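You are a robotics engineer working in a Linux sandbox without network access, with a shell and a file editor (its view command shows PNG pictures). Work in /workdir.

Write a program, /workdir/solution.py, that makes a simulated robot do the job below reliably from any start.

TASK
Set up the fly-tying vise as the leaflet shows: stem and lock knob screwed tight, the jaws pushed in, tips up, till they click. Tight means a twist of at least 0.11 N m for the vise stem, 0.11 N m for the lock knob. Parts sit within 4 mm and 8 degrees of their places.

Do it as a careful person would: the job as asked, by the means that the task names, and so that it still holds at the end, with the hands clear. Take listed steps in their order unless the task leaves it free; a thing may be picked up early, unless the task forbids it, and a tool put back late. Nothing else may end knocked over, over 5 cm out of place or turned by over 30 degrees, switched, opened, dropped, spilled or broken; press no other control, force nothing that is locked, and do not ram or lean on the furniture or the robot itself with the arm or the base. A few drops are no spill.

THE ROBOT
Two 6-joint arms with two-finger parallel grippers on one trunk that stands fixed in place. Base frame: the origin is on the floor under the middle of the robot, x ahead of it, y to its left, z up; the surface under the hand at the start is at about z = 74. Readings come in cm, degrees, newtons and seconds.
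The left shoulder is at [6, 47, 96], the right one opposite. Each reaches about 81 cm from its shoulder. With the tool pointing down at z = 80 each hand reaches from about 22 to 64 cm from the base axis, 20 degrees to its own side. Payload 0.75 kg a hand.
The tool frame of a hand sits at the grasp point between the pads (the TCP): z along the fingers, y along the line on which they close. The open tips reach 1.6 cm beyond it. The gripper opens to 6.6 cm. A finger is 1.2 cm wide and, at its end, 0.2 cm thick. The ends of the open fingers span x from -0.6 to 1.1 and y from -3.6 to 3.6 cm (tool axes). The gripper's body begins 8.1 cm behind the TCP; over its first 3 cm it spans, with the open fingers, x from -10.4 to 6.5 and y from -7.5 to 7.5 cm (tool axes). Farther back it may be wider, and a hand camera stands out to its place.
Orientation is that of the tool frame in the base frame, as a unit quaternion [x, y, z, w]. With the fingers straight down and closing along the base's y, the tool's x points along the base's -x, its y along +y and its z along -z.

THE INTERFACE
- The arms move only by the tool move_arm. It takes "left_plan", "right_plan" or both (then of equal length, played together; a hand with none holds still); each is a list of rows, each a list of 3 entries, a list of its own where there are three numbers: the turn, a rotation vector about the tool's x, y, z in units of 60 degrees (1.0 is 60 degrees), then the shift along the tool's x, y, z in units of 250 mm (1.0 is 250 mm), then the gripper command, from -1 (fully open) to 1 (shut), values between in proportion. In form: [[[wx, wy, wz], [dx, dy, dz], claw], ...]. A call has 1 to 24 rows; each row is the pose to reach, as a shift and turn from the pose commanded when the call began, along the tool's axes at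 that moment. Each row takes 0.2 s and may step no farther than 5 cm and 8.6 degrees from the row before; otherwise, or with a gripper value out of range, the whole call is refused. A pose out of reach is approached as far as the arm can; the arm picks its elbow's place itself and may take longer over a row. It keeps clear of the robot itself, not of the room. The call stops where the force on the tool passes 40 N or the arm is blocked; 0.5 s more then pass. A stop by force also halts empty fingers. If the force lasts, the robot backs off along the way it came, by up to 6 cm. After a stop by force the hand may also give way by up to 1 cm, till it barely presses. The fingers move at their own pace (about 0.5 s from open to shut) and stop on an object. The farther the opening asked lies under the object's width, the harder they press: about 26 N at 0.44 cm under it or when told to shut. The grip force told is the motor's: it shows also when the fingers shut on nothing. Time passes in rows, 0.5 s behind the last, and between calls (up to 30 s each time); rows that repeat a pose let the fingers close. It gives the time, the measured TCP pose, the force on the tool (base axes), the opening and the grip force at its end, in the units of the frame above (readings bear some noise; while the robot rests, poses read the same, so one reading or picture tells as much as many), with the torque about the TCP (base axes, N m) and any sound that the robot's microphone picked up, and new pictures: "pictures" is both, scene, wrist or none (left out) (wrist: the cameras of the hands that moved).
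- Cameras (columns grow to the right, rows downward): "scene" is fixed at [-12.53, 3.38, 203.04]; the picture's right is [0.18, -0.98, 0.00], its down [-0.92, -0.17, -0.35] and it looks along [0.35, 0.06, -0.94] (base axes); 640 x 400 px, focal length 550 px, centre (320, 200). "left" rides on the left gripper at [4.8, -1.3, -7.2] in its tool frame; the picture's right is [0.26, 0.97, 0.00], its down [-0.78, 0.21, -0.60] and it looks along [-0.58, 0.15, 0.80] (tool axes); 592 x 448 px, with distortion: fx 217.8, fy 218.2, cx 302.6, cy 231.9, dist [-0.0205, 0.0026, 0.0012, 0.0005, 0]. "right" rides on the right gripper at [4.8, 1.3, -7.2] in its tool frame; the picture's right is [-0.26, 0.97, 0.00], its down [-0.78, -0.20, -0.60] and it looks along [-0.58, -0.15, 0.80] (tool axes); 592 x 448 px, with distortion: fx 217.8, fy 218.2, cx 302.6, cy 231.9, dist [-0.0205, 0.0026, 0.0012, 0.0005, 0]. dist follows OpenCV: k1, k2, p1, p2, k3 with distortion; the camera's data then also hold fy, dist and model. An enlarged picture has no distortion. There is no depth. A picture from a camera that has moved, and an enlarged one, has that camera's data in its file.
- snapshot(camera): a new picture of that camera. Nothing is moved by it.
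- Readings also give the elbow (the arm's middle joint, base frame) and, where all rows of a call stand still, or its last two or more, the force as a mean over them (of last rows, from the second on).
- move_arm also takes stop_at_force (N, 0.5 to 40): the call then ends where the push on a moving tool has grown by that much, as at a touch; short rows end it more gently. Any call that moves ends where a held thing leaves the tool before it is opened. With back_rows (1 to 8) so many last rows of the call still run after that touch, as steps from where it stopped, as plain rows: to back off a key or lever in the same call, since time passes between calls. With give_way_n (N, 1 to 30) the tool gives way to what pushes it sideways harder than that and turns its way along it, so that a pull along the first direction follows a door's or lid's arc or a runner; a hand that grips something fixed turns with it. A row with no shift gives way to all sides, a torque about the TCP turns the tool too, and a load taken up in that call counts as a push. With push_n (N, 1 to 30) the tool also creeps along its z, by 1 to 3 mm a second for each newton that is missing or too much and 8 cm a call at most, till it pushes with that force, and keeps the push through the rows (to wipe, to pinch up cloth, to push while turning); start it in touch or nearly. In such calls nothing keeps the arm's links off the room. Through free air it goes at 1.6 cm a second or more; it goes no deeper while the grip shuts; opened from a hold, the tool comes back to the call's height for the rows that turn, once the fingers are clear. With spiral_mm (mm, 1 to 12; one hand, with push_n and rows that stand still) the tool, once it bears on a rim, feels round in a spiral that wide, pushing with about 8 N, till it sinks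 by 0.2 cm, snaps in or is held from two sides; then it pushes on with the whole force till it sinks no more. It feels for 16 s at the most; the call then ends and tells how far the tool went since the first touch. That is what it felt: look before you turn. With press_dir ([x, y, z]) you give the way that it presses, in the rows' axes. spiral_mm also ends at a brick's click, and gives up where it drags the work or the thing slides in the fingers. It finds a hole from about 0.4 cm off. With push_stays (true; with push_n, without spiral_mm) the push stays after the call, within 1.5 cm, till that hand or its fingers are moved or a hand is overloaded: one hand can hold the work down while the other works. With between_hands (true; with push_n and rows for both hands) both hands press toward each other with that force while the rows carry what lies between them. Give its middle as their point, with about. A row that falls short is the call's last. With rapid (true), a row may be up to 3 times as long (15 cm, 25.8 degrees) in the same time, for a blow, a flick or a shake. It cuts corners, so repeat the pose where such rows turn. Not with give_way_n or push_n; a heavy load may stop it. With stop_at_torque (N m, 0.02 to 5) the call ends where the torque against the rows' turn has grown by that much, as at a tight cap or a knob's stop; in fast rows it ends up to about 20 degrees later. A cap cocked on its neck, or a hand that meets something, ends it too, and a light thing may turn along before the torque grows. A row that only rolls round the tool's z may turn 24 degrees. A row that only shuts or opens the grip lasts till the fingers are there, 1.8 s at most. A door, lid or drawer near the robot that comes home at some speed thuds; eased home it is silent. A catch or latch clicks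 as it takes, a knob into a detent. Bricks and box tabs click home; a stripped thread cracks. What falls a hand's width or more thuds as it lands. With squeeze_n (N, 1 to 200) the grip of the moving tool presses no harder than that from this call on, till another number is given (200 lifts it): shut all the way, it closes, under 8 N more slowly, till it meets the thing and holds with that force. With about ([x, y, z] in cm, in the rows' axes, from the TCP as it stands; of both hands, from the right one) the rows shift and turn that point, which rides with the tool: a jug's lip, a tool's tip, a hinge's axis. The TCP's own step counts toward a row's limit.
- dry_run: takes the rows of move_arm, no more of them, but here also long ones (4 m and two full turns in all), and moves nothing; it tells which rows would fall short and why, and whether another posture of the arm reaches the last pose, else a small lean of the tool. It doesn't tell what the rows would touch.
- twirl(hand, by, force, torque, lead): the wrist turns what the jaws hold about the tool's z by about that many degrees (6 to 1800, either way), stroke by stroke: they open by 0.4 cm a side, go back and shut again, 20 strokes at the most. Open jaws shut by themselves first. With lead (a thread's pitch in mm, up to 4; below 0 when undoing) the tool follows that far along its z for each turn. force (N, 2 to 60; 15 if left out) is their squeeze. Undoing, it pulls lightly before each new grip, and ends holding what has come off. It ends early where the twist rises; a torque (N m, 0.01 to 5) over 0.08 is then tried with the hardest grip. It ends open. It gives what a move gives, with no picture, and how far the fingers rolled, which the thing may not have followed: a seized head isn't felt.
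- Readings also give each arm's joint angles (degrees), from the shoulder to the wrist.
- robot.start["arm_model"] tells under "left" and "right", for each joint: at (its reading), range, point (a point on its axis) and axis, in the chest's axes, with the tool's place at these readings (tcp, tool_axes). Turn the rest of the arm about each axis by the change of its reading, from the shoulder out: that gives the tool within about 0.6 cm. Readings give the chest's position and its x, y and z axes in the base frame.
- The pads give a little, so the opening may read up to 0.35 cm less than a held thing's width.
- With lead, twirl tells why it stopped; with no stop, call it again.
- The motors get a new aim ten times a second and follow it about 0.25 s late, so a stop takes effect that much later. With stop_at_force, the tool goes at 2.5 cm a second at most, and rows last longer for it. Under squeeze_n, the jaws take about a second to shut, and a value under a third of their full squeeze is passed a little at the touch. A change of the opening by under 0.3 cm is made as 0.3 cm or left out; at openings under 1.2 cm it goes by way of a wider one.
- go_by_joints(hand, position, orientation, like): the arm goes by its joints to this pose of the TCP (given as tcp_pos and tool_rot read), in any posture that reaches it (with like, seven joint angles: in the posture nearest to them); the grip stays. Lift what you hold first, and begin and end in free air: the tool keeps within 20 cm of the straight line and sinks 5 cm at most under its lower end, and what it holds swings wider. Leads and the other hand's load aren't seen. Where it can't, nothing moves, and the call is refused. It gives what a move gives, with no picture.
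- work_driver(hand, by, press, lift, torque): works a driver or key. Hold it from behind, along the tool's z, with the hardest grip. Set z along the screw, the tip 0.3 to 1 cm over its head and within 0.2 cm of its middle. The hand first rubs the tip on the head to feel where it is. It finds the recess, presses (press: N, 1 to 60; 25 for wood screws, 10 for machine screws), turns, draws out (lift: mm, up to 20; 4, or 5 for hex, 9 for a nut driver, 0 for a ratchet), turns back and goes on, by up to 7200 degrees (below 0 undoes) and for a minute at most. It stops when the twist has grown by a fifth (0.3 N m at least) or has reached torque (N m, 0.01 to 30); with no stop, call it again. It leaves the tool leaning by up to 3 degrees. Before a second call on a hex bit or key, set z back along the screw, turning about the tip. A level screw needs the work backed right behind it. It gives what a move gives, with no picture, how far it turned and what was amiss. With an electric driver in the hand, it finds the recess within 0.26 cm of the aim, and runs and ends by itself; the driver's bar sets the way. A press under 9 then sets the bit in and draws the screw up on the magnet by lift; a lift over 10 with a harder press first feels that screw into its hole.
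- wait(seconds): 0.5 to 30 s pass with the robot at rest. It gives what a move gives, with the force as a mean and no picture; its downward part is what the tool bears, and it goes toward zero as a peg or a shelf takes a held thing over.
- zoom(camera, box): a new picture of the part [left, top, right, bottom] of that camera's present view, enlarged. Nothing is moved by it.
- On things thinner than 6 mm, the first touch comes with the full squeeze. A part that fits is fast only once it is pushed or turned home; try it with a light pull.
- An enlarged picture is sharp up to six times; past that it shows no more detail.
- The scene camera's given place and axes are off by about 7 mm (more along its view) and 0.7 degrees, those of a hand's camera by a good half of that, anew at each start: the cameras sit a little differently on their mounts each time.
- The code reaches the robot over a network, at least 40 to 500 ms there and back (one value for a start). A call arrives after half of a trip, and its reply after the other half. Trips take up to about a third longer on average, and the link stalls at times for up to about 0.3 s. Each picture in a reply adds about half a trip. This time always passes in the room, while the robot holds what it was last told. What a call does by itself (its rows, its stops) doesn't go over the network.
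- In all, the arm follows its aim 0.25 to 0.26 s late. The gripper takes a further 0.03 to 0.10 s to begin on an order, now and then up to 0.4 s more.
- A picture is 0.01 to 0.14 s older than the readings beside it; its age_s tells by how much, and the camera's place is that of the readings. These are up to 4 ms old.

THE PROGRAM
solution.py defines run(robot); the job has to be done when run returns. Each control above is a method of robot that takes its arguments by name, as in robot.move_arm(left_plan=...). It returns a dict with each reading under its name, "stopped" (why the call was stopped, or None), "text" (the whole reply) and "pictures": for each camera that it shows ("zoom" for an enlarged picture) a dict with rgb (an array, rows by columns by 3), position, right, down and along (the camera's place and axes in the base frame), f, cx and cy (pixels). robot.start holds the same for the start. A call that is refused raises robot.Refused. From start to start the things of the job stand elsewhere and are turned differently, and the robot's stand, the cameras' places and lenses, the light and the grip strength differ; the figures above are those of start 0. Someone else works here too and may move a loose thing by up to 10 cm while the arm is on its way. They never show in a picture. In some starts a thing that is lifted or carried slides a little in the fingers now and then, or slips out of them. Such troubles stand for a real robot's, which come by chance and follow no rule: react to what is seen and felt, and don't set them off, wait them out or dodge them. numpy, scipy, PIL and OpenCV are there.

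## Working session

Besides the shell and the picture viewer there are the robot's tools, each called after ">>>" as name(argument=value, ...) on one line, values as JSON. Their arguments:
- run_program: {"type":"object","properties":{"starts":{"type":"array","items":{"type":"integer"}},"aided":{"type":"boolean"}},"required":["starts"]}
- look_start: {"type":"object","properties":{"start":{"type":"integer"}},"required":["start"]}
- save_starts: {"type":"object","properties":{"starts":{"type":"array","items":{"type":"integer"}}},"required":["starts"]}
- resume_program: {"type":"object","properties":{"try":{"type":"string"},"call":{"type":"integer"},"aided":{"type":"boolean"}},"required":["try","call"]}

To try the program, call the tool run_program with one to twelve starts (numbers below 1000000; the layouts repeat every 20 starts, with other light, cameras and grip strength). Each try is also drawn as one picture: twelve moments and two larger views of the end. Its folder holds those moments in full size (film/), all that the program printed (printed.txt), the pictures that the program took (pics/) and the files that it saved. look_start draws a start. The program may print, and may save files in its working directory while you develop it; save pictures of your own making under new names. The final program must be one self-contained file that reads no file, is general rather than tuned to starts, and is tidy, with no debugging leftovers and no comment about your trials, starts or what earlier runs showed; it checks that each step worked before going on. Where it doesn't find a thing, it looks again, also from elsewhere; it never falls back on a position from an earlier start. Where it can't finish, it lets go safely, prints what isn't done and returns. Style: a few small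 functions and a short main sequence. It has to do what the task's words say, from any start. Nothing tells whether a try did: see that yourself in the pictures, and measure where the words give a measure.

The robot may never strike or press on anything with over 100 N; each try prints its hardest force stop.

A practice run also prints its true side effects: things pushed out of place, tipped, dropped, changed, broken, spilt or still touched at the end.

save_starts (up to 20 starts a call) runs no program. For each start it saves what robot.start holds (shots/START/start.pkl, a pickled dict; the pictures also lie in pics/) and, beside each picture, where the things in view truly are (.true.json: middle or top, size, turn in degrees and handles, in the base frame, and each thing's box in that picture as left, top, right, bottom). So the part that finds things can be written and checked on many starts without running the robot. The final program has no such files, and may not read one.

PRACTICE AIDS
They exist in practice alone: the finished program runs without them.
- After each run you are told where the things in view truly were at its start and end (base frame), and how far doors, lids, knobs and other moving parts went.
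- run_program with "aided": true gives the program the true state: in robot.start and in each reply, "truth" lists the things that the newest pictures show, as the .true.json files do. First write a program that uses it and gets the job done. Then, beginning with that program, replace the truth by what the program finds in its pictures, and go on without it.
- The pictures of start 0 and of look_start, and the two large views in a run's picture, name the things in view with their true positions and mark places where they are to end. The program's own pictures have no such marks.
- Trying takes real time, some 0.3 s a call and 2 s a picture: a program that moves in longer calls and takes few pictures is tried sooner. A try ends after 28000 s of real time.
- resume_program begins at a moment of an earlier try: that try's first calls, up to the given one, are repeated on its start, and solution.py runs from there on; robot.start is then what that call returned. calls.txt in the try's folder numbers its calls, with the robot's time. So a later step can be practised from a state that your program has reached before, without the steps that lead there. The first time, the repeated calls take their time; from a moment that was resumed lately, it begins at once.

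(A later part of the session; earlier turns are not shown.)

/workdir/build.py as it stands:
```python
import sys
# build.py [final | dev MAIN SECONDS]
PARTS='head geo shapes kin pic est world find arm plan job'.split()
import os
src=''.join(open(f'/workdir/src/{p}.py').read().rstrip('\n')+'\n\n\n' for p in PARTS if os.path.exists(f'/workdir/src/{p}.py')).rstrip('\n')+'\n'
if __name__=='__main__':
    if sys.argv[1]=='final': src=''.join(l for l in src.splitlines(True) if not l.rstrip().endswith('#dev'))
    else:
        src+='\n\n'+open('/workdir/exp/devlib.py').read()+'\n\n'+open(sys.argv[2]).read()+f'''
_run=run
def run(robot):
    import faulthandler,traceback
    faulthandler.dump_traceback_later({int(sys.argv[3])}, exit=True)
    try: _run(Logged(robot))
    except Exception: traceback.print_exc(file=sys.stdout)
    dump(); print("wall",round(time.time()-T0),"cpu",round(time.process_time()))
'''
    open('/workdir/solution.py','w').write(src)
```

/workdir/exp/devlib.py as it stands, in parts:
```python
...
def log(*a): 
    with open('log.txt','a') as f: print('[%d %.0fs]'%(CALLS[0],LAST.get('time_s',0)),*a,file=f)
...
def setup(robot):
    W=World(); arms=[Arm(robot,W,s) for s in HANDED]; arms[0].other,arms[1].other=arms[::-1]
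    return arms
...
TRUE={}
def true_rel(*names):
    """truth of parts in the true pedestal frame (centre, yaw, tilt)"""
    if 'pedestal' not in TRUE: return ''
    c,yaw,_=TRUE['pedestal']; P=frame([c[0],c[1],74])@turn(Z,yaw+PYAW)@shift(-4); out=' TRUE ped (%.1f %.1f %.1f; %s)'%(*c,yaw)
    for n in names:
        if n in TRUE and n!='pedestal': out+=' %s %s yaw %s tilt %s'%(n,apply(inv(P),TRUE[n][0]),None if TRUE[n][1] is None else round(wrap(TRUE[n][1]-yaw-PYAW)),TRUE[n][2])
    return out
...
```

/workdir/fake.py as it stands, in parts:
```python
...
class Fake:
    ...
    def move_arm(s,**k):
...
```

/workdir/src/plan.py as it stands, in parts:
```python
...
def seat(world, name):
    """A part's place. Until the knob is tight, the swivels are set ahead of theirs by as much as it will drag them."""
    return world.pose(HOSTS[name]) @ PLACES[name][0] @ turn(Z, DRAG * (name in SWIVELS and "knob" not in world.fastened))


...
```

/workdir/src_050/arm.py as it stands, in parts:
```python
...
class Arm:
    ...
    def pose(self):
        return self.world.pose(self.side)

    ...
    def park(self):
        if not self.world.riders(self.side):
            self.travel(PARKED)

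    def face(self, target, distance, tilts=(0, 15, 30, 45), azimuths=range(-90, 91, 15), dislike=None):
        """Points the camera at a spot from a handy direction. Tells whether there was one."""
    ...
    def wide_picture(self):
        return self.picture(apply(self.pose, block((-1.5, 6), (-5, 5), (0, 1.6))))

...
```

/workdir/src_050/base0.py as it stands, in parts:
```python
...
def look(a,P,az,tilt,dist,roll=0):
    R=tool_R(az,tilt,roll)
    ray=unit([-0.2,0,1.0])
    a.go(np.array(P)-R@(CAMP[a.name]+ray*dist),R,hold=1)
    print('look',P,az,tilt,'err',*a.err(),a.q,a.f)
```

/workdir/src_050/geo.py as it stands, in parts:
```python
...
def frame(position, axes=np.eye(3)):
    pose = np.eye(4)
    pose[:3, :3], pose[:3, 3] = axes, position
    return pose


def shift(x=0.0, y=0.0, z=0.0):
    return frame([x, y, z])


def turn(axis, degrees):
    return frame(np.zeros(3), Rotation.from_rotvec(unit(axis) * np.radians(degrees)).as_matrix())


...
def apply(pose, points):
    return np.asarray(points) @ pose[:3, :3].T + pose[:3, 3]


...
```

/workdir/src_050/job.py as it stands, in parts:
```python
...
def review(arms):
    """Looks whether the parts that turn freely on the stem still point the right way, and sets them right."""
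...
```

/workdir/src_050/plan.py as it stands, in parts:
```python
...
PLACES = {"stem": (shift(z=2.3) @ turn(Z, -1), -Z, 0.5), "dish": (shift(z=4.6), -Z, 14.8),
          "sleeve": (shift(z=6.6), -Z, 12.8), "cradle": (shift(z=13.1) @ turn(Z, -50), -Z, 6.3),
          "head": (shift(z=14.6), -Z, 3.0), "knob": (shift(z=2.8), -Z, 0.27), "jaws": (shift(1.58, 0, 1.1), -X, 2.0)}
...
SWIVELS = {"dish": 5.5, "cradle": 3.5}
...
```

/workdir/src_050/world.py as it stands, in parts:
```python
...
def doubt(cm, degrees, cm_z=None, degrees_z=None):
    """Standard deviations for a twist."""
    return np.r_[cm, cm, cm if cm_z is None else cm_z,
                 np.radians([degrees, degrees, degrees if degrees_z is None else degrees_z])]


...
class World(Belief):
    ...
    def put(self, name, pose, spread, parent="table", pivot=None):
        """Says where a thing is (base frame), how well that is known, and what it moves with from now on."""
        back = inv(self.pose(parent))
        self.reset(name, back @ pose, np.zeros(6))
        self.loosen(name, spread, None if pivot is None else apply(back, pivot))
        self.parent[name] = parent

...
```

```bash
cd /workdir && cat > exp/rim.py <<'EOF'
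def run(robot):
    still=[[[0,0,0],[0,0,0],-0.2]]
    robot.start=robot.move_arm(left_plan=still,right_plan=still,pictures="both")
    arms=setup(robot); W=arms[0].world
    for a in arms: a.claw=-0.2
    log(TRUE)
    c,yaw,_=TRUE['pedestal']; W.put('pedestal',frame([c[0],c[1],74])@turn(Z,yaw+180)@shift(-4),doubt(.3,0,0,2))
    if 'leaflet' in TRUE:
        c,yaw,_=TRUE['leaflet']; W.put('leaflet',frame(c)@turn(Z,yaw+90)@shift(-9.65,0,-13.3),doubt(.3,0,0,2))
    for n in 'stem board','jaws board':
        if n in TRUE: c,yaw,_=TRUE[n]; W.put(n,frame([c[0],c[1],74])@turn(Z,yaw),doubt(.3,0,0,2))
    W.fastened|={'knob','jaws','stem'}
    for n in PLACES:
        W.put(n,seat(W,n),doubt(.03,0.3,0.05,3),'pedestal'); W.placed.add(n)
    for a in arms: a.park()
    for a in arms:
        a.face(apply(W.pose('pedestal'),[3,0,12]),31); a.wide_picture(); a.look('pedestal','stem'); a.park()
    review(arms); log('RESULT first',true_rel(*SWIVELS))
    home=PLACES['dish']
    for d in 12,0,-10,0:
        PLACES['dish']=(home[0]@turn(Z,d),*home[1:])
        try: review(arms)
        except Trouble as t: log('STOP',t)
        log('RESULT',d,true_rel(*SWIVELS))
    for a in arms: a.park()
EOF
python3 build.py dev exp/rim.py 1500; for s in 220 216; do tail -14 runs/050_start$s/calls.txt | tr '\n' ';'; echo; done
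```

```text
497 850.2 s move_arm;498 850.4 s zoom;499 851.9 s zoom;500 854.0 s move_arm;501 855.7 s move_arm;502 855.9 s zoom;503 857.3 s zoom;504 862.7 s move_arm;505 864.9 s move_arm;506 868.5 s move_arm;507 868.7 s zoom;508 869.2 s zoom;509 875.3 s move_arm;510 878.6 s move_arm;
678 1165.0 s move_arm;679 1165.2 s zoom;680 1166.8 s zoom;681 1168.8 s move_arm;682 1170.5 s move_arm;683 1170.8 s zoom;684 1172.4 s zoom;685 1177.0 s move_arm;686 1179.8 s move_arm;687 1183.2 s move_arm;688 1183.3 s zoom;689 1184.0 s zoom;690 1190.0 s move_arm;691 1193.3 s move_arm;
```

>>> resume_program(try="050_start217", call=493, aided=true)

```text
start 217: the program ran to its end; ended at 1322 s after 283 calls; force stops 0; side effects: none; picture: runs/051_start217/film.png
truly, at the start (base frame, cm): vise pedestal middle [36.3, 16.0, 75.4], turned -178.0 degrees; clippings dish middle [53.7, 48.2, 75.0], turned 66.0 degrees; spacer sleeve middle [44.9, 4.7, 78.0], turned -106.0 degrees; bobbin cradle middle [34.9, 43.8, 76.9], turned -171.0 degrees; rotary head middle [36.0, 0.1, 75.9], turned 69.0 degrees; vise stem middle [42.7, -8.4, 83.8], turned -93.0 degrees; lock knob middle [37.5, -10.9, 75.5], turned -93.0 degrees; vise jaws middle [43.9, 41.8, 77.2], turned 77.0 degrees; vise stem board middle [38.9, -3.2, 75.0], turned -93.0 degrees; vise jaws board middle [38.0, 42.9, 74.9], turned -95.0 degrees; leaflet middle [66.0, 11.9, 87.3], turned -76.0 degrees
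truly, at the end (base frame, cm): vise pedestal middle [36.3, 16.0, 75.4], turned -178.0 degrees; clippings dish middle [36.0, 16.0, 79.6], turned -179.0 degrees; spacer sleeve middle [32.3, 15.9, 83.9], turned -139.0 degrees; bobbin cradle middle [36.4, 11.4, 89.3], turned 133.0 degrees; rotary head middle [31.9, 14.5, 91.4], turned -8.0 degrees; vise stem middle [32.3, 15.9, 84.6], turned 179.0 degrees; lock knob middle [32.3, 15.9, 93.3], turned -158.0 degrees; vise jaws middle [38.5, 15.8, 92.0], turned -90.0 degrees; vise jaws board middle [38.0, 42.9, 74.9], turned -95.0 degrees
wall 1735 cpu 168
```

```bash
cd /workdir; uptime; ps aux --sort=-%cpu | head -5; grep -v " look \| discover \|CHECKPOINT" runs/051_start217/log.txt | sed 's/array//g' | cut -c1-260 | head -120
```

```text
 12:07:54 up 21:22,  0 users,  load average: 0.90, 0.54, 0.33
USER       PID %CPU %MEM    VSZ   RSS TTY      STAT START   TIME COMMAND
root     17134  0.8  0.0      0     0 ?        I    12:04   0:01 [kworker/0:1-cgroup_pidlist_destroy]
root      2430  0.6  0.0      0     0 ?        I    Dec25   4:34 [kdamond.0]
root         1  0.4  0.3  68912 15580 ?        S<Ll Dec25   6:06 /process_api --firecracker-init --addr 0.0.0.0:2024 --max-ws-buffer-size 32768 --block-local-connections --log-vsock-port 5002 --control-vsock-port 5001 --listen-vsock-port 2024 --tcp-readiness-only --auth-required
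[1 775s] {'pedestal': ([36.2, 16.0, 75.4], -178.0, 0), 'dish': ([35.9, 15.6, 79.6], 176.0, 0), 'sleeve': ([32.2, 15.8, 83.9], -148.0, 0), 'cradle': ([36.0, 11.1, 89.3], 128.0, 2), 'head': ([31.8, 14.6, 91.4], -8.0, 90), 'stem': ([32.2, 15.9, 84.6], 179.0, 0), 
[15 799s] review True [([-0.01, -0.01, -0.04,  0.23,  0.06, -5.82]), ([ 0.01,  0.01, -0.23, -0.86, -0.61, -3.49])]  TRUE ped (36.2 16.0 75.4; -178.0) dish [ 3.69 -0.39  5.6 ] yaw 174 tilt 0 cradle [ 3.63 -4.89 15.3 ] yaw 126 tilt 2
[15 799s] plan dish left 1.29 [8.45 0.25 2.22] tilt 50
[23 817s] grip dish 0.24 [ 1.77 -8.33  1.21]
[24 819s] guide dish [-0.19 -0.07 -0.12 -0.2  -0.23 -0.73] [-0.6 -0.3  0.3]
[27 824s] lay dish [-0.03 -0.01  0.03 -1.15  2.36 -7.87] [-0.3, -0.3, 0.2]  TRUE ped (36.2 16.0 75.4; -178.0) dish [ 3.78 -0.49  5.5 ] yaw 172 tilt 3
[28 828s] guide dish [-0.1  -0.13 -0.27 -0.37 -0.36 -0.28] [ 1.5 -1.7  0.4]
[30 828s] lay dish [-0.04 -0.01  0.01 -0.91  2.21 -0.22] [1.5, -1.7, 0.4]  TRUE ped (36.2 16.0 75.4; -178.0) dish [3.8  0.01 5.5 ] yaw -180 tilt 2
[34 832s] laid dish [-0.03 -0.03 -0.03 -0.81  0.47 -1.  ]  TRUE ped (36.2 16.0 75.4; -178.0) dish [3.8  0.01 5.6 ] yaw 179 tilt 1
[44 859s] review True [([-0.01,  0.  ,  0.69, -0.28,  0.84, -0.62]), ([-0.03,  0.03,  0.56, -0.16,  2.84, -1.26])]  TRUE ped (36.2 16.0 75.4; -178.0) dish [3.8  0.01 5.6 ] yaw 179 tilt 1 cradle [ 3.84 -4.7  15.4 ] yaw 129 tilt 2
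[44 859s] plan cradle right 2.64 [7.19 0.03 1.06] tilt -33
[52 880s] grip cradle 0.05 [ 6.69 -0.55  2.53]
[53 882s] guide cradle [ 0.04  0.15 -0.11 -0.03 -0.11  0.09] [-2.3 -6.2  1.2]
[56 886s] lay cradle [-0.05  0.01  0.   -1.19  2.24  2.69] [-3.2, -5.5, 1.7]  TRUE ped (36.2 16.0 75.4; -178.0) cradle [ 4.14 -4.51 15.3 ] yaw 132 tilt 2
[57 890s] guide cradle [-0.2   0.12 -0.22  0.51  0.3   0.11] [2.4 6.  1.6]
[59 890s] lay cradle [-0.01 -0.01  0.24 -0.25  2.05  0.15] [2.4, 6.0, 1.6]  TRUE ped (36.2 16.0 75.4; -178.0) cradle [ 3.94 -4.7  15.3 ] yaw 130 tilt 3
[60 894s] guide cradle [-0.16  0.21  0.06  0.56  0.31 -0.02] [-1.6 -4.4  3.5]
[62 894s] lay cradle [-0.04  0.01 -0.   -0.99  2.53  1.43] [-1.6, -4.4, 3.5]  TRUE ped (36.2 16.0 75.4; -178.0) cradle [ 4.04 -4.6  15.3 ] yaw 131 tilt 3
[66 899s] laid cradle [-0.04 -0.02 -0.   -1.71  2.48  1.32]  TRUE ped (36.2 16.0 75.4; -178.0) cradle [ 4.04 -4.6  15.3 ] yaw 131 tilt 2
[66 899s] plan dish left 3.33 [8.45 0.19 2.26] tilt 42
[74 914s] grip dish 0.35 [ 1.42 -8.33  1.52]
[75 916s] guide dish [-0.12 -0.03 -0.1  -0.24  0.03 -0.45] [-3.2  2.3  7.5]
[78 920s] lay dish [-0.08  0.01  0.04  0.48  3.48 -0.99] [-1.2, 3.1, 7.3]  TRUE ped (36.3 16.0 75.4; -178.0) dish [3.7  0.01 5.4 ] yaw 179 tilt 4
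[82 924s] laid dish [-0.04 -0.01 -0.02  0.43  0.46  2.48]  TRUE ped (36.3 16.0 75.4; -178.0) dish [3.7  0.11 5.6 ] yaw -178 tilt 1
[87 937s] review True [([-0.02, -0.01, -0.03,  0.16,  0.6 ,  2.53]), ([-0.04,  0.03,  0.09, -0.54,  2.33,  1.6 ])]  TRUE ped (36.3 16.0 75.4; -178.0) dish [3.7  0.11 5.6 ] yaw -178 tilt 1 cradle [ 4.04 -4.5  15.4 ] yaw 132 tilt 2
[87 937s] RESULT first  TRUE ped (36.3 16.0 75.4; -178.0) dish [3.7  0.11 5.6 ] yaw -178 tilt 1 cradle [ 4.04 -4.5  15.4 ] yaw 132 tilt 2
[91 947s] review True [([-0.03, -0.  , -0.04,  0.22,  0.44, -9.53]), ([-0.05,  0.01,  0.09, -0.51,  2.19,  1.62])]  TRUE ped (36.3 16.0 75.4; -178.0) dish [3.7  0.11 5.6 ] yaw -178 tilt 1 cradle [ 4.04 -4.5  15.4 ] yaw 132 tilt 2
[91 947s] plan dish left 4.04 [-0.49 -0.28  1.73] tilt 50
[101 970s] grip dish 2.08 [1.06 0.   1.45]
[102 972s] guide dish [-0.06 -0.08  0.04  0.19 -0.26 -0.23] [-2.5  3.3  6.8]
[105 976s] lay dish [ 0.02  0.    0.05 -0.67 -0.71  4.45] [-1.9, 1.8, 6.4]  TRUE ped (36.3 16.0 75.4; -178.0) dish [3.54 1.12 5.7 ] yaw -162 tilt 1
[106 980s] guide dish [ 0.05  0.02  0.1  -0.6  -0.4   0.51] [-1.3 -0.5  5.5]
[108 980s] lay dish [ 0.02 -0.01 -0.07 -0.83 -0.27  1.5 ] [-1.3, -0.5, 5.5]  TRUE ped (36.3 16.0 75.4; -178.0) dish [3.63 0.81 5.6 ] yaw -167 tilt 0
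[112 985s] laid dish [-0.01 -0.06  0.01 -0.89  0.11  1.88]  TRUE ped (36.3 16.0 75.4; -178.0) dish [3.63 0.91 5.6 ] yaw -167 tilt 0
[117 999s] review True [([-0.01, -0.04,  0.08, -0.08, -0.18,  1.78]), ([-0.05, -0.03,  0.21, -0.19,  1.81,  1.7 ])]  TRUE ped (36.3 16.0 75.4; -178.0) dish [3.63 0.91 5.6 ] yaw -167 tilt 0 cradle [ 4.04 -4.5  15.3 ] yaw 131 tilt 2
[117 999s] RESULT 12  TRUE ped (36.3 16.0 75.4; -178.0) dish [3.63 0.91 5.6 ] yaw -167 tilt 0 cradle [ 4.04 -4.5  15.3 ] yaw 131 tilt 2
[122 1011s] review True [([ 0.02, -0.03, -0.  ,  0.01,  0.18, 13.73]), ([-0.01, -0.01,  0.1 , -0.24,  2.15,  1.67])]  TRUE ped (36.3 16.0 75.4; -178.0) dish [3.63 0.91 5.6 ] yaw -167 tilt 0 cradle [ 4.04 -4.5  15.3 ] yaw 131 tilt 2
[122 1011s] plan dish left 1.37 [4.04 2.73 2.26] tilt 42
[131 1033s] grip dish 0.24 [-2.28  0.45  4.89]
[132 1035s] guide dish [ 0.03  0.    0.01 -0.02  0.5  -0.05] [-3.9  4.   6.9]
[135 1039s] lay dish [-0.04 -0.    0.   -0.6   2.19 -0.05] [-3.2, 2.2, 6.1]  TRUE ped (36.3 16.0 75.4; -178.0) dish [3.7  0.01 5.5 ] yaw -180 tilt 3
[139 1045s] laid dish [-0.    0.08 -0.06  0.49  0.22 -6.21]  TRUE ped (36.3 16.0 75.4; -178.0) dish [ 3.69 -0.39  5.6 ] yaw 173 tilt 0
[139 1045s] plan dish left 1.32 [8.45 0.25 2.22] tilt 50
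[148 1062s] grip dish 0.24 [ 1.58 -8.29  1.5 ]
[149 1064s] guide dish [-0.14 -0.17 -0.2  -0.23 -0.06 -0.34] [1.5 0.7 0.7]
[152 1068s] lay dish [-0.05 -0.02  0.02 -0.33  2.54 -6.06] [1.6, 0.4, 0.6]  TRUE ped (36.3 16.0 75.4; -178.0) dish [ 3.69 -0.39  5.5 ] yaw 174 tilt 3
[153 1073s] guide dish [-0.13 -0.32 -0.34 -0.31 -0.2  -0.71] [-1.2  0.8  1.1]
[155 1073s] lay dish [-0.06 -0.01 -0.    0.15  2.84 -1.06] [-1.2, 0.8, 1.1]  TRUE ped (36.3 16.0 75.4; -178.0) dish [ 3.7  -0.09  5.5 ] yaw 178 tilt 3
[159 1077s] laid dish [-0.03 -0.02 -0.01  0.63  1.23 -1.17]  TRUE ped (36.3 16.0 75.4; -178.0) dish [ 3.7  -0.09  5.5 ] yaw 178 tilt 1
[164 1090s] review True [([-0.04,  0.01, -0.01,  0.17,  1.36, -1.59]), ([-0.04,  0.02,  0.1 , -0.41,  2.1 ,  3.18])]  TRUE ped (36.3 16.0 75.4; -178.0) dish [ 3.7  -0.09  5.5 ] yaw 178 tilt 1 cradle [ 4.15 -4.41 15.4 ] yaw 133 tilt 2
[164 1090s] RESULT 0  TRUE ped (36.3 16.0 75.4; -178.0) dish [ 3.7  -0.09  5.5 ] yaw 178 tilt 1 cradle [ 4.15 -4.41 15.4 ] yaw 133 tilt 2
[168 1101s] review True [([-0.03, -0.03,  0.02,  0.25,  1.24,  8.41]), ([-0.02, -0.  ,  0.09,  0.58,  2.18,  3.28])]  TRUE ped (36.3 16.0 75.4; -178.0) dish [ 3.7  -0.09  5.5 ] yaw 178 tilt 1 cradle [ 4.15 -4.41 15.4 ] yaw 133 tilt 2
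[168 1101s] plan dish left 2.59 [8.45 0.25 2.22] tilt 50
[176 1120s] grip dish 0.24 [ 1.72 -8.32  1.31]
[177 1122s] guide dish [-0.13 -0.03 -0.12 -0.15  0.19 -0.38] [-4.5  1.4  2. ]
[180 1126s] lay dish [-0.04 -0.01  0.02 -0.14  2.33 -7.74] [-4.3, 0.4, 0.9]  TRUE ped (36.3 16.0 75.4; -178.0) dish [ 3.56 -1.09  5.5 ] yaw 162 tilt 2
[181 1130s] guide dish [-0.15 -0.16 -0.27 -0.18  0.03 -0.32] [-0.1 -0.4  0.1]
[183 1130s] lay dish [-0.04 -0.01  0.   -0.51  2.31 -0.96] [-0.1, -0.4, 0.1]  TRUE ped (36.3 16.0 75.4; -178.0) dish [ 3.68 -0.69  5.5 ] yaw 169 tilt 2
[187 1135s] laid dish [-0.03 -0.03  0.01  0.53  1.13 -0.48]  TRUE ped (36.3 16.0 75.4; -178.0) dish [ 3.68 -0.69  5.5 ] yaw 169 tilt 1
[192 1148s] review True [([-0.03, -0.01, -0.02,  0.23,  1.16, -0.04]), ([-0.04,  0.02,  0.05, -0.57,  2.12,  1.92])]  TRUE ped (36.3 16.0 75.4; -178.0) dish [ 3.68 -0.69  5.5 ] yaw 169 tilt 1 cradle [ 4.04 -4.5  15.4 ] yaw 132 tilt 2
[192 1148s] RESULT -10  TRUE ped (36.3 16.0 75.4; -178.0) dish [ 3.68 -0.69  5.5 ] yaw 169 tilt 1 cradle [ 4.04 -4.5  15.4 ] yaw 132 tilt 2
[196 1160s] review True [([ -0.03,   0.01,   0.02,   0.37,   1.17, -10.19]), ([-0.06,  0.02,  0.09, -0.34,  2.4 ,  1.85])]  TRUE ped (36.3 16.0 75.4; -178.0) dish [ 3.68 -0.69  5.5 ] yaw 169 tilt 1 cradle [ 4.04 -4.5  15.4 ] yaw 132 tilt 2
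[196 1160s] plan dish left 4.58 [8.45 0.25 2.22] tilt 50
[204 1178s] grip dish 0.27 [ 1.68 -8.3   1.38]
[205 1180s] guide dish [-0.2  -0.17 -0.25 -0.09 -0.35 -0.52] [-0.9  0.8  1.5]
[208 1184s] lay dish [-0.06  0.    0.02  0.17  2.93 -6.91] [-1.3, 0.2, 1.1]  TRUE ped (36.3 16.0 75.4; -178.0) dish [ 3.69 -0.39  5.5 ] yaw 173 tilt 3
[209 1188s] guide dish [-0.09 -0.13 -0.4  -0.08 -0.45 -0.68] [-0.4  0.2  0.1]
[211 1188s] lay dish [-0.06 -0.   -0.    0.29  2.6  -0.08] [-0.4, 0.2, 0.1]  TRUE ped (36.3 16.0 75.4; -178.0) dish [3.7  0.01 5.5 ] yaw 179 tilt 3
[215 1193s] laid dish [-0.03 -0.01 -0.    0.37  1.69 -0.39]  TRUE ped (36.3 16.0 75.4; -178.0) dish [ 3.7  -0.09  5.5 ] yaw 179 tilt 2
[220 1206s] review True [([-0.04,  0.01, -0.01,  0.01,  1.67, -0.79]), ([-0.06,  0.01,  0.07,  0.28,  2.16,  4.88])]  TRUE ped (36.3 16.0 75.4; -178.0) dish [ 3.7  -0.09  5.5 ] yaw 179 tilt 2 cradle [ 4.25 -4.31 15.4 ] yaw 135 tilt 2
[220 1206s] plan cradle right 2.63 [ 3.47 -0.25  1.17] tilt -79
[228 1225s] grip cradle 0.27 [ 2.34 -1.07  2.52]
[229 1227s] guide cradle [0.02 0.08 0.01 0.04 0.63 0.11] [2.  2.6 1.2]
[232 1230s] lay cradle [-0.05  0.01  0.15 -1.42  1.38  0.7 ] [1.5, 2.3, -0.8]  TRUE ped (36.3 16.0 75.4; -178.0) cradle [ 3.94 -4.6  15.3 ] yaw 131 tilt 2
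[236 1235s] laid cradle [-0.04 -0.06  0.2   1.6   7.47 12.02]  TRUE ped (36.3 16.0 75.4; -178.0) cradle [ 4.04 -4.6  15.3 ] yaw 131 tilt 2
[236 1235s] plan cradle right 2.73 [ 3.47 -0.25  1.17] tilt -79
[244 1251s] grip cradle 0.08 [ 2.37 -1.1   2.54]
[245 1253s] guide cradle [ 0.06  0.19 -0.19  0.2   0.46 -0.22] [ 1.4  0.4 -0.1]
[248 1256s] lay cradle [ -0.03   0.09   0.09  -0.24  -0.03 -10.64] [1.1, 2.1, 0.1]  TRUE ped (36.3 16.0 75.4; -178.0) cradle [ 2.92 -5.27 15.5 ] yaw 119 tilt 0
[249 1260s] guide cradle [-0.24  0.09  0.1   0.75  0.94 -0.1 ] [-2.6 -4.3  4.1]
[251 1260s] lay cradle [0.01 0.02 0.13 0.07 1.16 0.26] [-2.6, -4.3, 4.1]  TRUE ped (36.3 16.0 75.4; -178.0) cradle [ 3.84 -4.6  15.5 ] yaw 130 tilt 1
[255 1265s] laid cradle [ 0.05 -0.04  0.02  1.38  2.07 -6.73]  TRUE ped (36.3 16.0 75.4; -178.0) cradle [ 3.22 -5.08 15.3 ] yaw 123 tilt 2
[255 1265s] plan cradle right 2.61 [ 3.53 -0.11  1.13] tilt -82
[263 1280s] grip cradle 0.27 [ 1.6  -1.08  2.99]
[264 1282s] guide cradle [ 0.06  0.06 -0.03  0.26  0.25  0.11] [-3.2 -6.1  2.6]
[267 1284s] lay cradle [-0.    0.01  0.09 -0.53  0.89  0.84] [-3.2, -6.0, 3.3]  TRUE ped (36.3 16.0 75.4; -178.0) cradle [ 4.04 -4.5  15.5 ] yaw 132 tilt 1
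[271 1289s] laid cradle [ 0.02 -0.01  0.05  0.78  2.84  0.88]  TRUE ped (36.3 16.0 75.4; -178.0) cradle [ 3.94 -4.6  15.3 ] yaw 131 tilt 2
[281 1311s] review True [([-0.  , -0.02, -0.06, -0.12,  0.1 , -0.24]), ([-0.02, -0.01, -0.06,  1.96,  2.61,  0.92])]  TRUE ped (36.3 16.0 75.4; -178.0) dish [3.7  0.01 5.6 ] yaw 179 tilt 0 cradle [ 3.94 -4.6  15.3 ] yaw 131 tilt 2
[281 1311s] RESULT 0  TRUE ped (36.3 16.0 75.4; -178.0) dish [3.7  0.01 5.6 ] yaw 179 tilt 0 cradle [ 3.94 -4.6  15.3 ] yaw 131 tilt 2
```

```bash
cd /workdir && python3 build.py final && python3 /tmp/unused.py && python3 -c "import solution" && awk 'length>122 {print FNR": "length}' solution.py; grep -n "log('\|truth\|checkpoint\|#dev\|open(" solution.py; diff solution_050.py solution.py; cp solution.py solution_052.py; cp -r src src_052
```

```text
1233,1234c1233,1235
< # Where a part may be gripped: round about the z of this pose, or flat across its y. Some handles are makeshift ones.
< Handle = collections.namedtuple("Handle", "pose width cost flat", defaults=(0, False))
---
> # Where a part may be gripped: round about the z of this pose, or flat across its y, and how low the hand may reach.
> # Some handles are makeshift ones. The rim of the dish serves only to turn it once the head is in the way.
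> Handle = collections.namedtuple("Handle", "pose width cost flat floor rim", defaults=(0, False, -np.inf, False))
1236c1237,1240
< HANDLES = {"pedestal": [Handle(shift(z=2.3), 2.76)], "dish": [Handle(shift(z=1), 2.2)],
---
> HANDLES = {"pedestal": [Handle(shift(z=2.3), 2.76)],
>            "dish": [Handle(shift(z=1), 2.2),
>                     *[Handle(shift(5.4, 0, 1.75) @ turn(Z, yaw) @ shift(y=3.05), 0.45, 0.7, True, 0.45, True)
>                       for yaw in range(-210, 31, 30)]],
1244c1248
<            "jaws": [Handle(shift(3.9), 1.52, 0, True),
---
>            "jaws": [Handle(shift(3.9), 1.52, 0, True, -0.58),
1270c1274
< def grasps(name):
---
> def grasps(name, with_rim):
1273c1277
<     for handle in HANDLES[name]:
---
>     for handle in [handle for handle in HANDLES[name] if with_rim or not handle.rim]:
1276,1278c1280,1283
<         on_rest = (ways[:, 2, 3] + (ways[:, 2, :3] @ HAND_CORNERS.T).min(1) < -0.58) & (handle is HANDLES["jaws"][0])
<         poses.append(ways[~on_rest])
<         costs.append((handle.cost + np.resize([0, 0.08, 0.2, 0.56], len(ways)) + 0.35 * (ways[:, 2, 0] > 0.3))[~on_rest])
---
>         lowest, steep = ways[:, 2, 3] + (ways[:, 2, :3] @ HAND_CORNERS.T).min(1), ways[:, 2, :3] @ [0.1, 0, 1] < -0.55
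>         fit = (lowest >= handle.floor) & (steep & (lowest < handle.floor + 0.35) if handle.rim else True)
>         poses.append(ways[fit])
>         costs.append((handle.cost + np.resize([0, 0.08, 0.2, 0.56], len(ways)) + 0.35 * (ways[:, 2, 0] > 0.3))[fit])
1294a1300,1303
> def under_head(world, name):
>     return name in SWIVELS and world.parent.get(name) == world.parent.get("head") == "pedestal"
> 
> 
1297c1306
<     world, (held, width, *_), hand = arm.world, handle_at(name, grasp), pose @ grasp
---
>     world, (held, width, *_, rim), hand = arm.world, handle_at(name, grasp), pose @ grasp
1299c1308
<     room = min(clearance(apply(grasp, open_hand), [(np.eye(4), SHAPES[name])], 0.6) + 0.1,
---
>     room = min(clearance(apply(grasp, open_hand), [(np.eye(4), limbs if rim else SHAPES[name])], 0.6) + 0.1,
1302,1303c1311,1313
<     if name in SWIVELS and world.parent.get("head") == "pedestal":
<         room = min(room, clearance(apply(hand, hand_cloud(width)), [(world.pose("head"), SHAPES["head"])]) - 0.4)
---
>     if under_head(world, name):
>         room = min(room, clearance(apply(hand, hand_cloud(width)), [(world.pose("head"), SHAPES["head"])]) - 0.4,
>                    clearance(apply(grasp, open_hand), [(np.eye(4), limbs)]) - 0.25 * (name == "dish"))
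1320c1330
<         options, costs = grasps(name)
---
>         options, costs = grasps(name, under_head(arm.world, name))
```

>>> run_program(starts=[224,225,226,227,228,229,230,231,235,236,237,240])

```text
start 224: the program ran to its end; ended at 956 s after 553 calls; force stops 0; side effects: none; picture: runs/052_start224/film.png
truly, at the start (base frame, cm): vise pedestal middle [40.6, 4.7, 75.4], turned 167.0 degrees; clippings dish middle [42.6, 31.1, 75.8], turned -61.0 degrees; spacer sleeve middle [32.1, -6.3, 74.9], turned -92.0 degrees; bobbin cradle middle [38.2, 26.7, 77.2], turned -61.0 degrees; rotary head middle [40.9, -11.3, 75.9], turned 76.0 degrees; vise stem middle [48.0, -19.5, 83.8], turned -90.0 degrees; lock knob middle [39.0, -24.6, 75.0], turned 75.0 degrees; vise jaws middle [49.1, 32.0, 77.2], turned 110.0 degrees; vise stem board middle [44.0, -14.5, 75.0], turned -90.0 degrees; vise jaws board middle [43.6, 29.6, 74.9], turned -61.0 degrees; leaflet middle [71.0, 0.0, 87.3], turned -89.0 degrees
truly, at the end (base frame, cm): vise pedestal middle [40.4, 4.4, 75.4], turned 168.0 degrees; clippings dish middle [40.1, 4.3, 79.6], turned 165.0 degrees; spacer sleeve middle [36.5, 5.2, 83.9], turned 103.0 degrees; bobbin cradle middle [39.6, 0.0, 89.3], turned 120.0 degrees; rotary head middle [35.9, 4.0, 91.4], turned -24.0 degrees; vise stem middle [36.5, 5.2, 84.6], turned -101.0 degrees; lock knob middle [36.5, 5.2, 93.3], turned 11.0 degrees; vise jaws middle [42.6, 4.0, 92.0], turned -97.0 degrees; vise jaws board middle [43.6, 29.7, 74.9], turned -61.0 degrees

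start 225: the program ran to its end; ended at 1195 s after 582 calls; force stops 0; side effects: none; picture: runs/052_start225/film.png
truly, at the start (base frame, cm): vise pedestal middle [45.2, 12.2, 75.4], turned -1.0 degrees; clippings dish middle [44.3, 41.1, 75.8], turned -80.0 degrees; spacer sleeve middle [51.3, -1.2, 78.0], turned -99.0 degrees; bobbin cradle middle [38.7, 38.4, 77.2], turned -80.0 degrees; rotary head middle [40.9, -6.3, 75.9], turned 71.0 degrees; vise stem middle [48.0, -14.5, 83.8], turned -90.0 degrees; lock knob middle [41.1, -19.5, 74.9], turned 84.0 degrees; vise jaws middle [50.9, 39.9, 77.2], turned 91.0 degrees; vise stem board middle [44.0, -9.5, 75.0], turned -90.0 degrees; leaflet middle [68.1, 4.5, 87.3], turned -92.0 degrees; vise jaws board middle [44.8, 39.4, 74.9], turned -80.0 degrees
truly, at the end (base frame, cm): vise pedestal middle [45.1, 13.5, 75.4], turned 6.0 degrees; clippings dish middle [45.3, 13.4, 79.6], turned 9.0 degrees; spacer sleeve middle [49.0, 14.0, 83.9], turned -159.0 degrees; bobbin cradle middle [44.8, 18.2, 86.5], turned -44.0 degrees; rotary head middle [49.1, 15.3, 91.4], turned 179.0 degrees; vise stem middle [49.0, 14.0, 84.6], turned 10.0 degrees; lock knob middle [49.0, 14.0, 93.3], turned -159.0 degrees; vise jaws middle [42.9, 12.9, 92.0], turned -88.0 degrees; vise jaws board middle [45.2, 39.3, 74.9], turned -79.0 degrees

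start 226: the program ran to its end; ended at 1193 s after 687 calls; force stops 0; side effects: none; picture: runs/052_start226/film.png
truly, at the start (base frame, cm): vise pedestal middle [37.7, 10.6, 75.4], turned -14.0 degrees; clippings dish middle [38.5, 37.8, 75.8], turned -104.0 degrees; spacer sleeve middle [42.3, -7.4, 78.0], turned 61.0 degrees; bobbin cradle middle [32.3, 37.6, 77.2], turned -104.0 degrees; rotary head middle [35.9, -11.3, 75.9], turned 75.0 degrees; vise stem middle [43.0, -19.5, 83.8], turned -90.0 degrees; lock knob middle [36.6, -21.1, 75.5], turned 7.0 degrees; vise jaws middle [44.0, 34.0, 77.2], turned 67.0 degrees; vise stem board middle [39.0, -14.5, 75.0], turned -90.0 degrees; leaflet middle [63.3, 4.3, 87.3], turned -90.0 degrees; vise jaws board middle [38.3, 36.0, 74.9], turned -104.0 degrees
truly, at the end (base frame, cm): vise pedestal middle [38.2, 11.1, 75.4], turned -9.0 degrees; clippings dish middle [38.4, 11.1, 79.6], turned -10.0 degrees; spacer sleeve middle [42.1, 10.5, 83.9], turned 11.0 degrees; bobbin cradle middle [39.0, 15.7, 89.3], turned -59.0 degrees; rotary head middle [42.7, 11.8, 91.4], turned 167.0 degrees; vise stem middle [42.1, 10.5, 84.6], turned -99.0 degrees; lock knob middle [42.1, 10.5, 93.3], turned -56.0 degrees; vise jaws middle [36.0, 11.3, 92.0], turned 125.0 degrees; vise jaws board middle [38.1, 36.1, 74.9], turned -105.0 degrees; vise stem board middle [39.0, -14.5, 75.0], turned -90.0 degrees

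start 227: the program ran to its end; ended at 967 s after 500 calls; force stops 0; side effects: none; picture: runs/052_start227/film.png
truly, at the start (base frame, cm): vise pedestal middle [40.3, 18.3, 75.4], turned -11.0 degrees; clippings dish middle [31.6, 43.1, 75.8], turned 31.0 degrees; spacer sleeve middle [34.5, -8.5, 78.0], turned -75.0 degrees; bobbin cradle middle [36.2, 34.1, 76.9], turned 175.0 degrees; rotary head middle [36.5, -1.3, 75.9], turned 78.0 degrees; vise stem middle [43.4, -9.7, 83.8], turned -92.0 degrees; lock knob middle [35.6, -14.9, 75.2], turned 175.0 degrees; vise jaws middle [42.9, 41.3, 77.2], turned 75.0 degrees; vise stem board middle [39.6, -4.5, 75.0], turned -92.0 degrees; vise jaws board middle [36.9, 42.4, 74.9], turned -94.0 degrees; leaflet middle [64.6, 15.3, 87.3], turned -81.0 degrees
truly, at the end (base frame, cm): vise pedestal middle [40.8, 18.9, 75.4], turned -6.0 degrees; clippings dish middle [41.1, 19.0, 79.6], turned -9.0 degrees; spacer sleeve middle [44.8, 18.4, 83.9], turned -92.0 degrees; bobbin cradle middle [41.6, 23.6, 89.3], turned -59.0 degrees; rotary head middle [45.2, 19.7, 91.4], turned 167.0 degrees; vise stem middle [44.7, 18.4, 84.6], turned -96.0 degrees; lock knob middle [44.7, 18.4, 93.3], turned 6.0 degrees; vise jaws middle [38.6, 19.1, 92.0], turned -104.0 degrees; vise jaws board middle [36.9, 42.4, 74.9], turned -94.0 degrees

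start 228: the program ran to its end; ended at 937 s after 520 calls; force stops 0; side effects: none; picture: runs/052_start228/film.png
truly, at the start (base frame, cm): vise pedestal middle [38.9, 6.0, 75.4], turned -148.0 degrees; clippings dish middle [36.4, 32.7, 75.8], turned -76.0 degrees; spacer sleeve middle [44.7, -10.3, 78.0], turned -94.0 degrees; bobbin cradle middle [31.0, 29.5, 77.2], turned -76.0 degrees; rotary head middle [36.9, -11.6, 75.9], turned 69.0 degrees; vise stem middle [43.4, -20.2, 83.8], turned -94.0 degrees; lock knob middle [29.8, -6.1, 74.7], turned -168.0 degrees; vise jaws middle [43.0, 31.9, 77.2], turned 95.0 degrees; vise stem board middle [39.8, -14.9, 75.0], turned -94.0 degrees; vise jaws board middle [37.0, 31.0, 74.9], turned -76.0 degrees; leaflet middle [64.8, 3.2, 87.3], turned -96.0 degrees
truly, at the end (base frame, cm): vise pedestal middle [38.8, 5.9, 75.4], turned -148.0 degrees; clippings dish middle [38.7, 5.8, 79.6], turned -148.0 degrees; spacer sleeve middle [35.5, 3.8, 83.9], turned -110.0 degrees; bobbin cradle middle [41.3, 2.2, 89.3], turned 164.0 degrees; rotary head middle [35.9, 2.5, 91.4], turned 29.0 degrees; vise stem middle [35.5, 3.8, 84.6], turned 32.0 degrees; lock knob middle [35.5, 3.8, 93.3], turned 93.0 degrees; vise jaws middle [40.7, 7.1, 92.0], turned 119.0 degrees; vise jaws board middle [37.0, 31.0, 74.9], turned -76.0 degrees; vise stem board middle [39.7, -15.0, 75.0], turned -95.0 degrees

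start 229: the program ran to its end; ended at 1119 s after 637 calls; force stops 0; side effects: none; picture: runs/052_start229/film.png
truly, at the start (base frame, cm): vise pedestal middle [52.4, 16.7, 75.4], turned -74.0 degrees; clippings dish middle [39.1, 46.8, 75.8], turned -75.0 degrees; spacer sleeve middle [36.3, -6.1, 78.0], turned 104.0 degrees; bobbin cradle middle [50.3, 32.9, 76.1], turned -165.0 degrees; rotary head middle [41.0, -5.1, 75.9], turned 101.0 degrees; vise stem middle [50.0, -11.1, 83.8], turned -75.0 degrees; lock knob middle [42.4, -12.9, 75.5], turned 91.0 degrees; vise jaws middle [45.7, 46.1, 77.2], turned 87.0 degrees; vise stem board middle [44.8, -7.3, 75.0], turned -75.0 degrees; leaflet middle [71.8, 16.1, 87.3], turned -90.0 degrees; vise jaws board middle [39.8, 45.1, 74.9], turned -75.0 degrees
truly, at the end (base frame, cm): vise pedestal middle [48.7, 18.6, 75.4], turned -93.0 degrees; clippings dish middle [48.8, 18.3, 79.6], turned -95.0 degrees; spacer sleeve middle [48.5, 14.6, 83.9], turned 86.0 degrees; bobbin cradle middle [53.4, 18.3, 89.3], turned -143.0 degrees; rotary head middle [49.9, 14.2, 91.4], turned 85.0 degrees; vise stem middle [48.5, 14.6, 84.6], turned 90.0 degrees; lock knob middle [48.5, 14.6, 93.3], turned 20.0 degrees; vise jaws middle [48.5, 20.8, 92.0], turned 175.0 degrees; vise jaws board middle [39.8, 45.1, 74.9], turned -75.0 degrees

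start 230: the program ran to its end; ended at 986 s after 495 calls; force stops 0; side effects: none; picture: runs/052_start230/film.png
truly, at the start (base frame, cm): vise pedestal middle [49.7, 12.8, 75.4], turned -14.0 degrees; clippings dish middle [36.4, 36.1, 75.8], turned -108.0 degrees; spacer sleeve middle [50.8, -3.7, 78.0], turned -37.0 degrees; bobbin cradle middle [36.9, 27.5, 76.9], turned 0.0 degrees; rotary head middle [40.9, -6.3, 75.9], turned 74.0 degrees; vise stem middle [48.0, -14.5, 83.8], turned -90.0 degrees; lock knob middle [36.4, -15.4, 75.5], turned -55.0 degrees; vise jaws middle [42.9, 35.3, 77.2], turned 56.0 degrees; vise stem board middle [44.0, -9.5, 75.0], turned -90.0 degrees; vise jaws board middle [36.9, 36.3, 74.9], turned -94.0 degrees; leaflet middle [70.3, 13.4, 87.3], turned -92.0 degrees
truly, at the end (base frame, cm): vise pedestal middle [46.3, 14.8, 75.4], turned -20.0 degrees; clippings dish middle [46.5, 14.7, 79.6], turned -21.0 degrees; spacer sleeve middle [50.0, 13.4, 83.9], turned -85.0 degrees; bobbin cradle middle [47.7, 19.0, 89.3], turned -68.0 degrees; rotary head middle [50.9, 14.5, 91.4], turned 150.0 degrees; vise stem middle [50.0, 13.4, 84.6], turned -22.0 degrees; lock knob middle [50.0, 13.4, 93.3], turned -154.0 degrees; vise jaws middle [44.3, 15.7, 92.0], turned -115.0 degrees; vise jaws board middle [36.9, 36.3, 74.9], turned -94.0 degrees

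start 231: the program ran to its end; ended at 998 s after 609 calls; force stops 0; side effects: none; picture: runs/052_start231/film.png
truly, at the start (base frame, cm): vise pedestal middle [42.4, 6.2, 75.4], turned 36.0 degrees; clippings dish middle [45.9, 35.7, 75.8], turned -107.0 degrees; spacer sleeve middle [51.8, -7.7, 78.0], turned -108.0 degrees; bobbin cradle middle [39.7, 35.9, 77.2], turned -107.0 degrees; rotary head middle [40.9, -11.3, 75.9], turned 71.0 degrees; vise stem middle [48.0, -19.5, 83.8], turned -90.0 degrees; lock knob middle [42.9, -18.6, 75.5], turned 57.0 degrees; vise jaws middle [51.2, 31.7, 77.2], turned 64.0 degrees; vise stem board middle [44.0, -14.5, 75.0], turned -90.0 degrees; vise jaws board middle [45.6, 34.0, 74.9], turned -107.0 degrees; leaflet middle [72.2, 1.8, 87.3], turned -92.0 degrees
truly, at the end (base frame, cm): vise pedestal middle [42.2, 6.9, 75.4], turned 41.0 degrees; clippings dish middle [42.4, 7.0, 79.6], turned 41.0 degrees; spacer sleeve middle [45.3, 9.5, 83.9], turned -21.0 degrees; bobbin cradle middle [39.2, 10.2, 89.3], turned -6.0 degrees; rotary head middle [44.7, 10.8, 91.4], turned -150.0 degrees; vise stem middle [45.3, 9.5, 84.6], turned -142.0 degrees; lock knob middle [45.3, 9.5, 93.3], turned 74.0 degrees; vise jaws middle [40.4, 5.6, 92.0], turned -153.0 degrees; vise jaws board middle [45.6, 34.0, 74.9], turned -107.0 degrees

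start 235: the program ran to its end; ended at 1318 s after 694 calls; force stops 0; side effects: none; picture: runs/052_start235/film.png
truly, at the start (base frame, cm): vise pedestal middle [41.3, 9.4, 75.4], turned -31.0 degrees; clippings dish middle [37.7, 33.6, 75.8], turned -97.0 degrees; spacer sleeve middle [43.9, -8.9, 78.0], turned -92.0 degrees; bobbin cradle middle [31.5, 32.7, 77.2], turned -97.0 degrees; rotary head middle [36.2, -10.5, 75.9], turned 71.0 degrees; vise stem middle [43.1, -18.9, 83.8], turned -92.0 degrees; lock knob middle [34.8, -24.4, 75.2], turned -6.0 degrees; vise jaws middle [43.5, 30.5, 77.2], turned 74.0 degrees; vise stem board middle [39.3, -13.8, 75.0], turned -92.0 degrees; vise jaws board middle [37.7, 31.9, 74.9], turned -97.0 degrees; leaflet middle [65.3, 10.7, 87.3], turned -100.0 degrees
truly, at the end (base frame, cm): vise pedestal middle [41.4, 9.3, 75.4], turned -32.0 degrees; clippings dish middle [41.5, 8.9, 79.6], turned -29.0 degrees; spacer sleeve middle [44.7, 7.1, 83.9], turned -125.0 degrees; bobbin cradle middle [43.8, 13.2, 89.3], turned -81.0 degrees; rotary head middle [45.7, 8.1, 91.4], turned 148.0 degrees; vise stem middle [44.8, 7.1, 84.6], turned -30.0 degrees; lock knob middle [44.8, 7.1, 93.3], turned 157.0 degrees; vise jaws middle [39.4, 10.2, 92.0], turned 74.0 degrees; vise jaws board middle [37.7, 31.9, 74.9], turned -97.0 degrees

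start 236: the program ran to its end; ended at 1642 s after 858 calls; force stops 0; side effects: none; picture: runs/052_start236/film.png
truly, at the start (base frame, cm): vise pedestal middle [45.1, 11.5, 75.4], turned 19.0 degrees; clippings dish middle [41.6, 38.3, 75.8], turned -125.0 degrees; spacer sleeve middle [42.9, -15.2, 78.0], turned -6.0 degrees; bobbin cradle middle [55.7, 46.9, 76.1], turned -81.0 degrees; rotary head middle [40.6, -7.2, 75.9], turned 77.0 degrees; vise stem middle [47.9, -15.2, 83.8], turned -89.0 degrees; lock knob middle [49.8, 0.8, 74.7], turned -19.0 degrees; vise jaws middle [45.4, 32.8, 77.2], turned 37.0 degrees; vise stem board middle [43.8, -10.3, 75.0], turned -89.0 degrees; vise jaws board middle [40.8, 36.7, 74.9], turned -125.0 degrees
truly, at the end (base frame, cm): vise pedestal middle [45.3, 12.7, 75.4], turned 27.0 degrees; clippings dish middle [45.6, 12.7, 79.6], turned 29.0 degrees; spacer sleeve middle [48.8, 14.5, 83.9], turned 62.0 degrees; bobbin cradle middle [43.2, 16.8, 89.3], turned -22.0 degrees; rotary head middle [48.5, 15.9, 91.4], turned -150.0 degrees; vise stem middle [48.8, 14.5, 84.6], turned -148.0 degrees; lock knob middle [48.8, 14.5, 93.3], turned -24.0 degrees; vise jaws middle [43.5, 11.4, 92.0], turned -70.0 degrees; vise jaws board middle [40.8, 36.7, 74.9], turned -125.0 degrees

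start 237: the program ran to its end; ended at 906 s after 513 calls; force stops 0; side effects: none; picture: runs/052_start237/film.png
truly, at the start (base frame, cm): vise pedestal middle [36.3, 16.0, 75.4], turned -178.0 degrees; clippings dish middle [53.7, 48.2, 75.0], turned 66.0 degrees; spacer sleeve middle [44.9, 4.7, 78.0], turned -106.0 degrees; bobbin cradle middle [34.9, 43.8, 76.9], turned -171.0 degrees; rotary head middle [36.0, 0.1, 75.9], turned 69.0 degrees; vise stem middle [42.7, -8.4, 83.8], turned -93.0 degrees; lock knob middle [37.5, -10.9, 75.5], turned -93.0 degrees; vise jaws middle [44.0, 41.8, 77.2], turned 77.0 degrees; vise stem board middle [38.9, -3.2, 75.0], turned -93.0 degrees; vise jaws board middle [38.0, 42.9, 74.9], turned -95.0 degrees; leaflet middle [66.0, 11.9, 87.3], turned -76.0 degrees
truly, at the end (base frame, cm): vise pedestal middle [36.2, 16.0, 75.4], turned -179.0 degrees; clippings dish middle [35.9, 15.8, 79.6], turned 179.0 degrees; spacer sleeve middle [32.2, 15.9, 83.9], turned -145.0 degrees; bobbin cradle middle [36.4, 11.5, 89.3], turned 134.0 degrees; rotary head middle [31.9, 14.5, 91.4], turned 0.0 degrees; vise stem middle [32.2, 15.9, 84.6], turned -179.0 degrees; lock knob middle [32.2, 15.9, 93.3], turned -175.0 degrees; vise jaws middle [38.4, 16.2, 92.0], turned -84.0 degrees; vise jaws board middle [38.0, 42.9, 74.9], turned -95.0 degrees

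start 240: the program ran to its end; ended at 1044 s after 513 calls; force stops 0; side effects: none; picture: runs/052_start240/film.png
truly, at the start (base frame, cm): vise pedestal middle [41.8, 15.5, 75.4], turned 6.0 degrees; clippings dish middle [31.7, 41.0, 75.8], turned -59.0 degrees; spacer sleeve middle [45.4, 0.1, 74.9], turned 92.0 degrees; bobbin cradle middle [43.2, 32.5, 76.5], turned -161.0 degrees; rotary head middle [30.9, -1.3, 75.9], turned 76.0 degrees; vise stem middle [38.0, -9.5, 83.8], turned -90.0 degrees; lock knob middle [37.4, -19.4, 74.7], turned 163.0 degrees; vise jaws middle [38.3, 42.2, 77.2], turned 98.0 degrees; vise stem board middle [34.0, -4.5, 75.0], turned -90.0 degrees; leaflet middle [62.1, 16.3, 87.3], turned -88.0 degrees; vise jaws board middle [32.8, 39.6, 74.9], turned -59.0 degrees
truly, at the end (base frame, cm): vise pedestal middle [42.0, 15.8, 75.4], turned 6.0 degrees; clippings dish middle [42.2, 15.9, 79.6], turned 4.0 degrees; spacer sleeve middle [45.9, 16.2, 83.9], turned -138.0 degrees; bobbin cradle middle [41.5, 20.4, 89.3], turned -43.0 degrees; rotary head middle [46.2, 17.6, 91.4], turned 178.0 degrees; vise stem middle [46.0, 16.2, 84.6], turned 4.0 degrees; lock knob middle [45.9, 16.2, 93.3], turned -155.0 degrees; vise jaws middle [39.8, 15.9, 92.0], turned 105.0 degrees; vise jaws board middle [32.8, 39.6, 74.9], turned -59.0 degrees
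```

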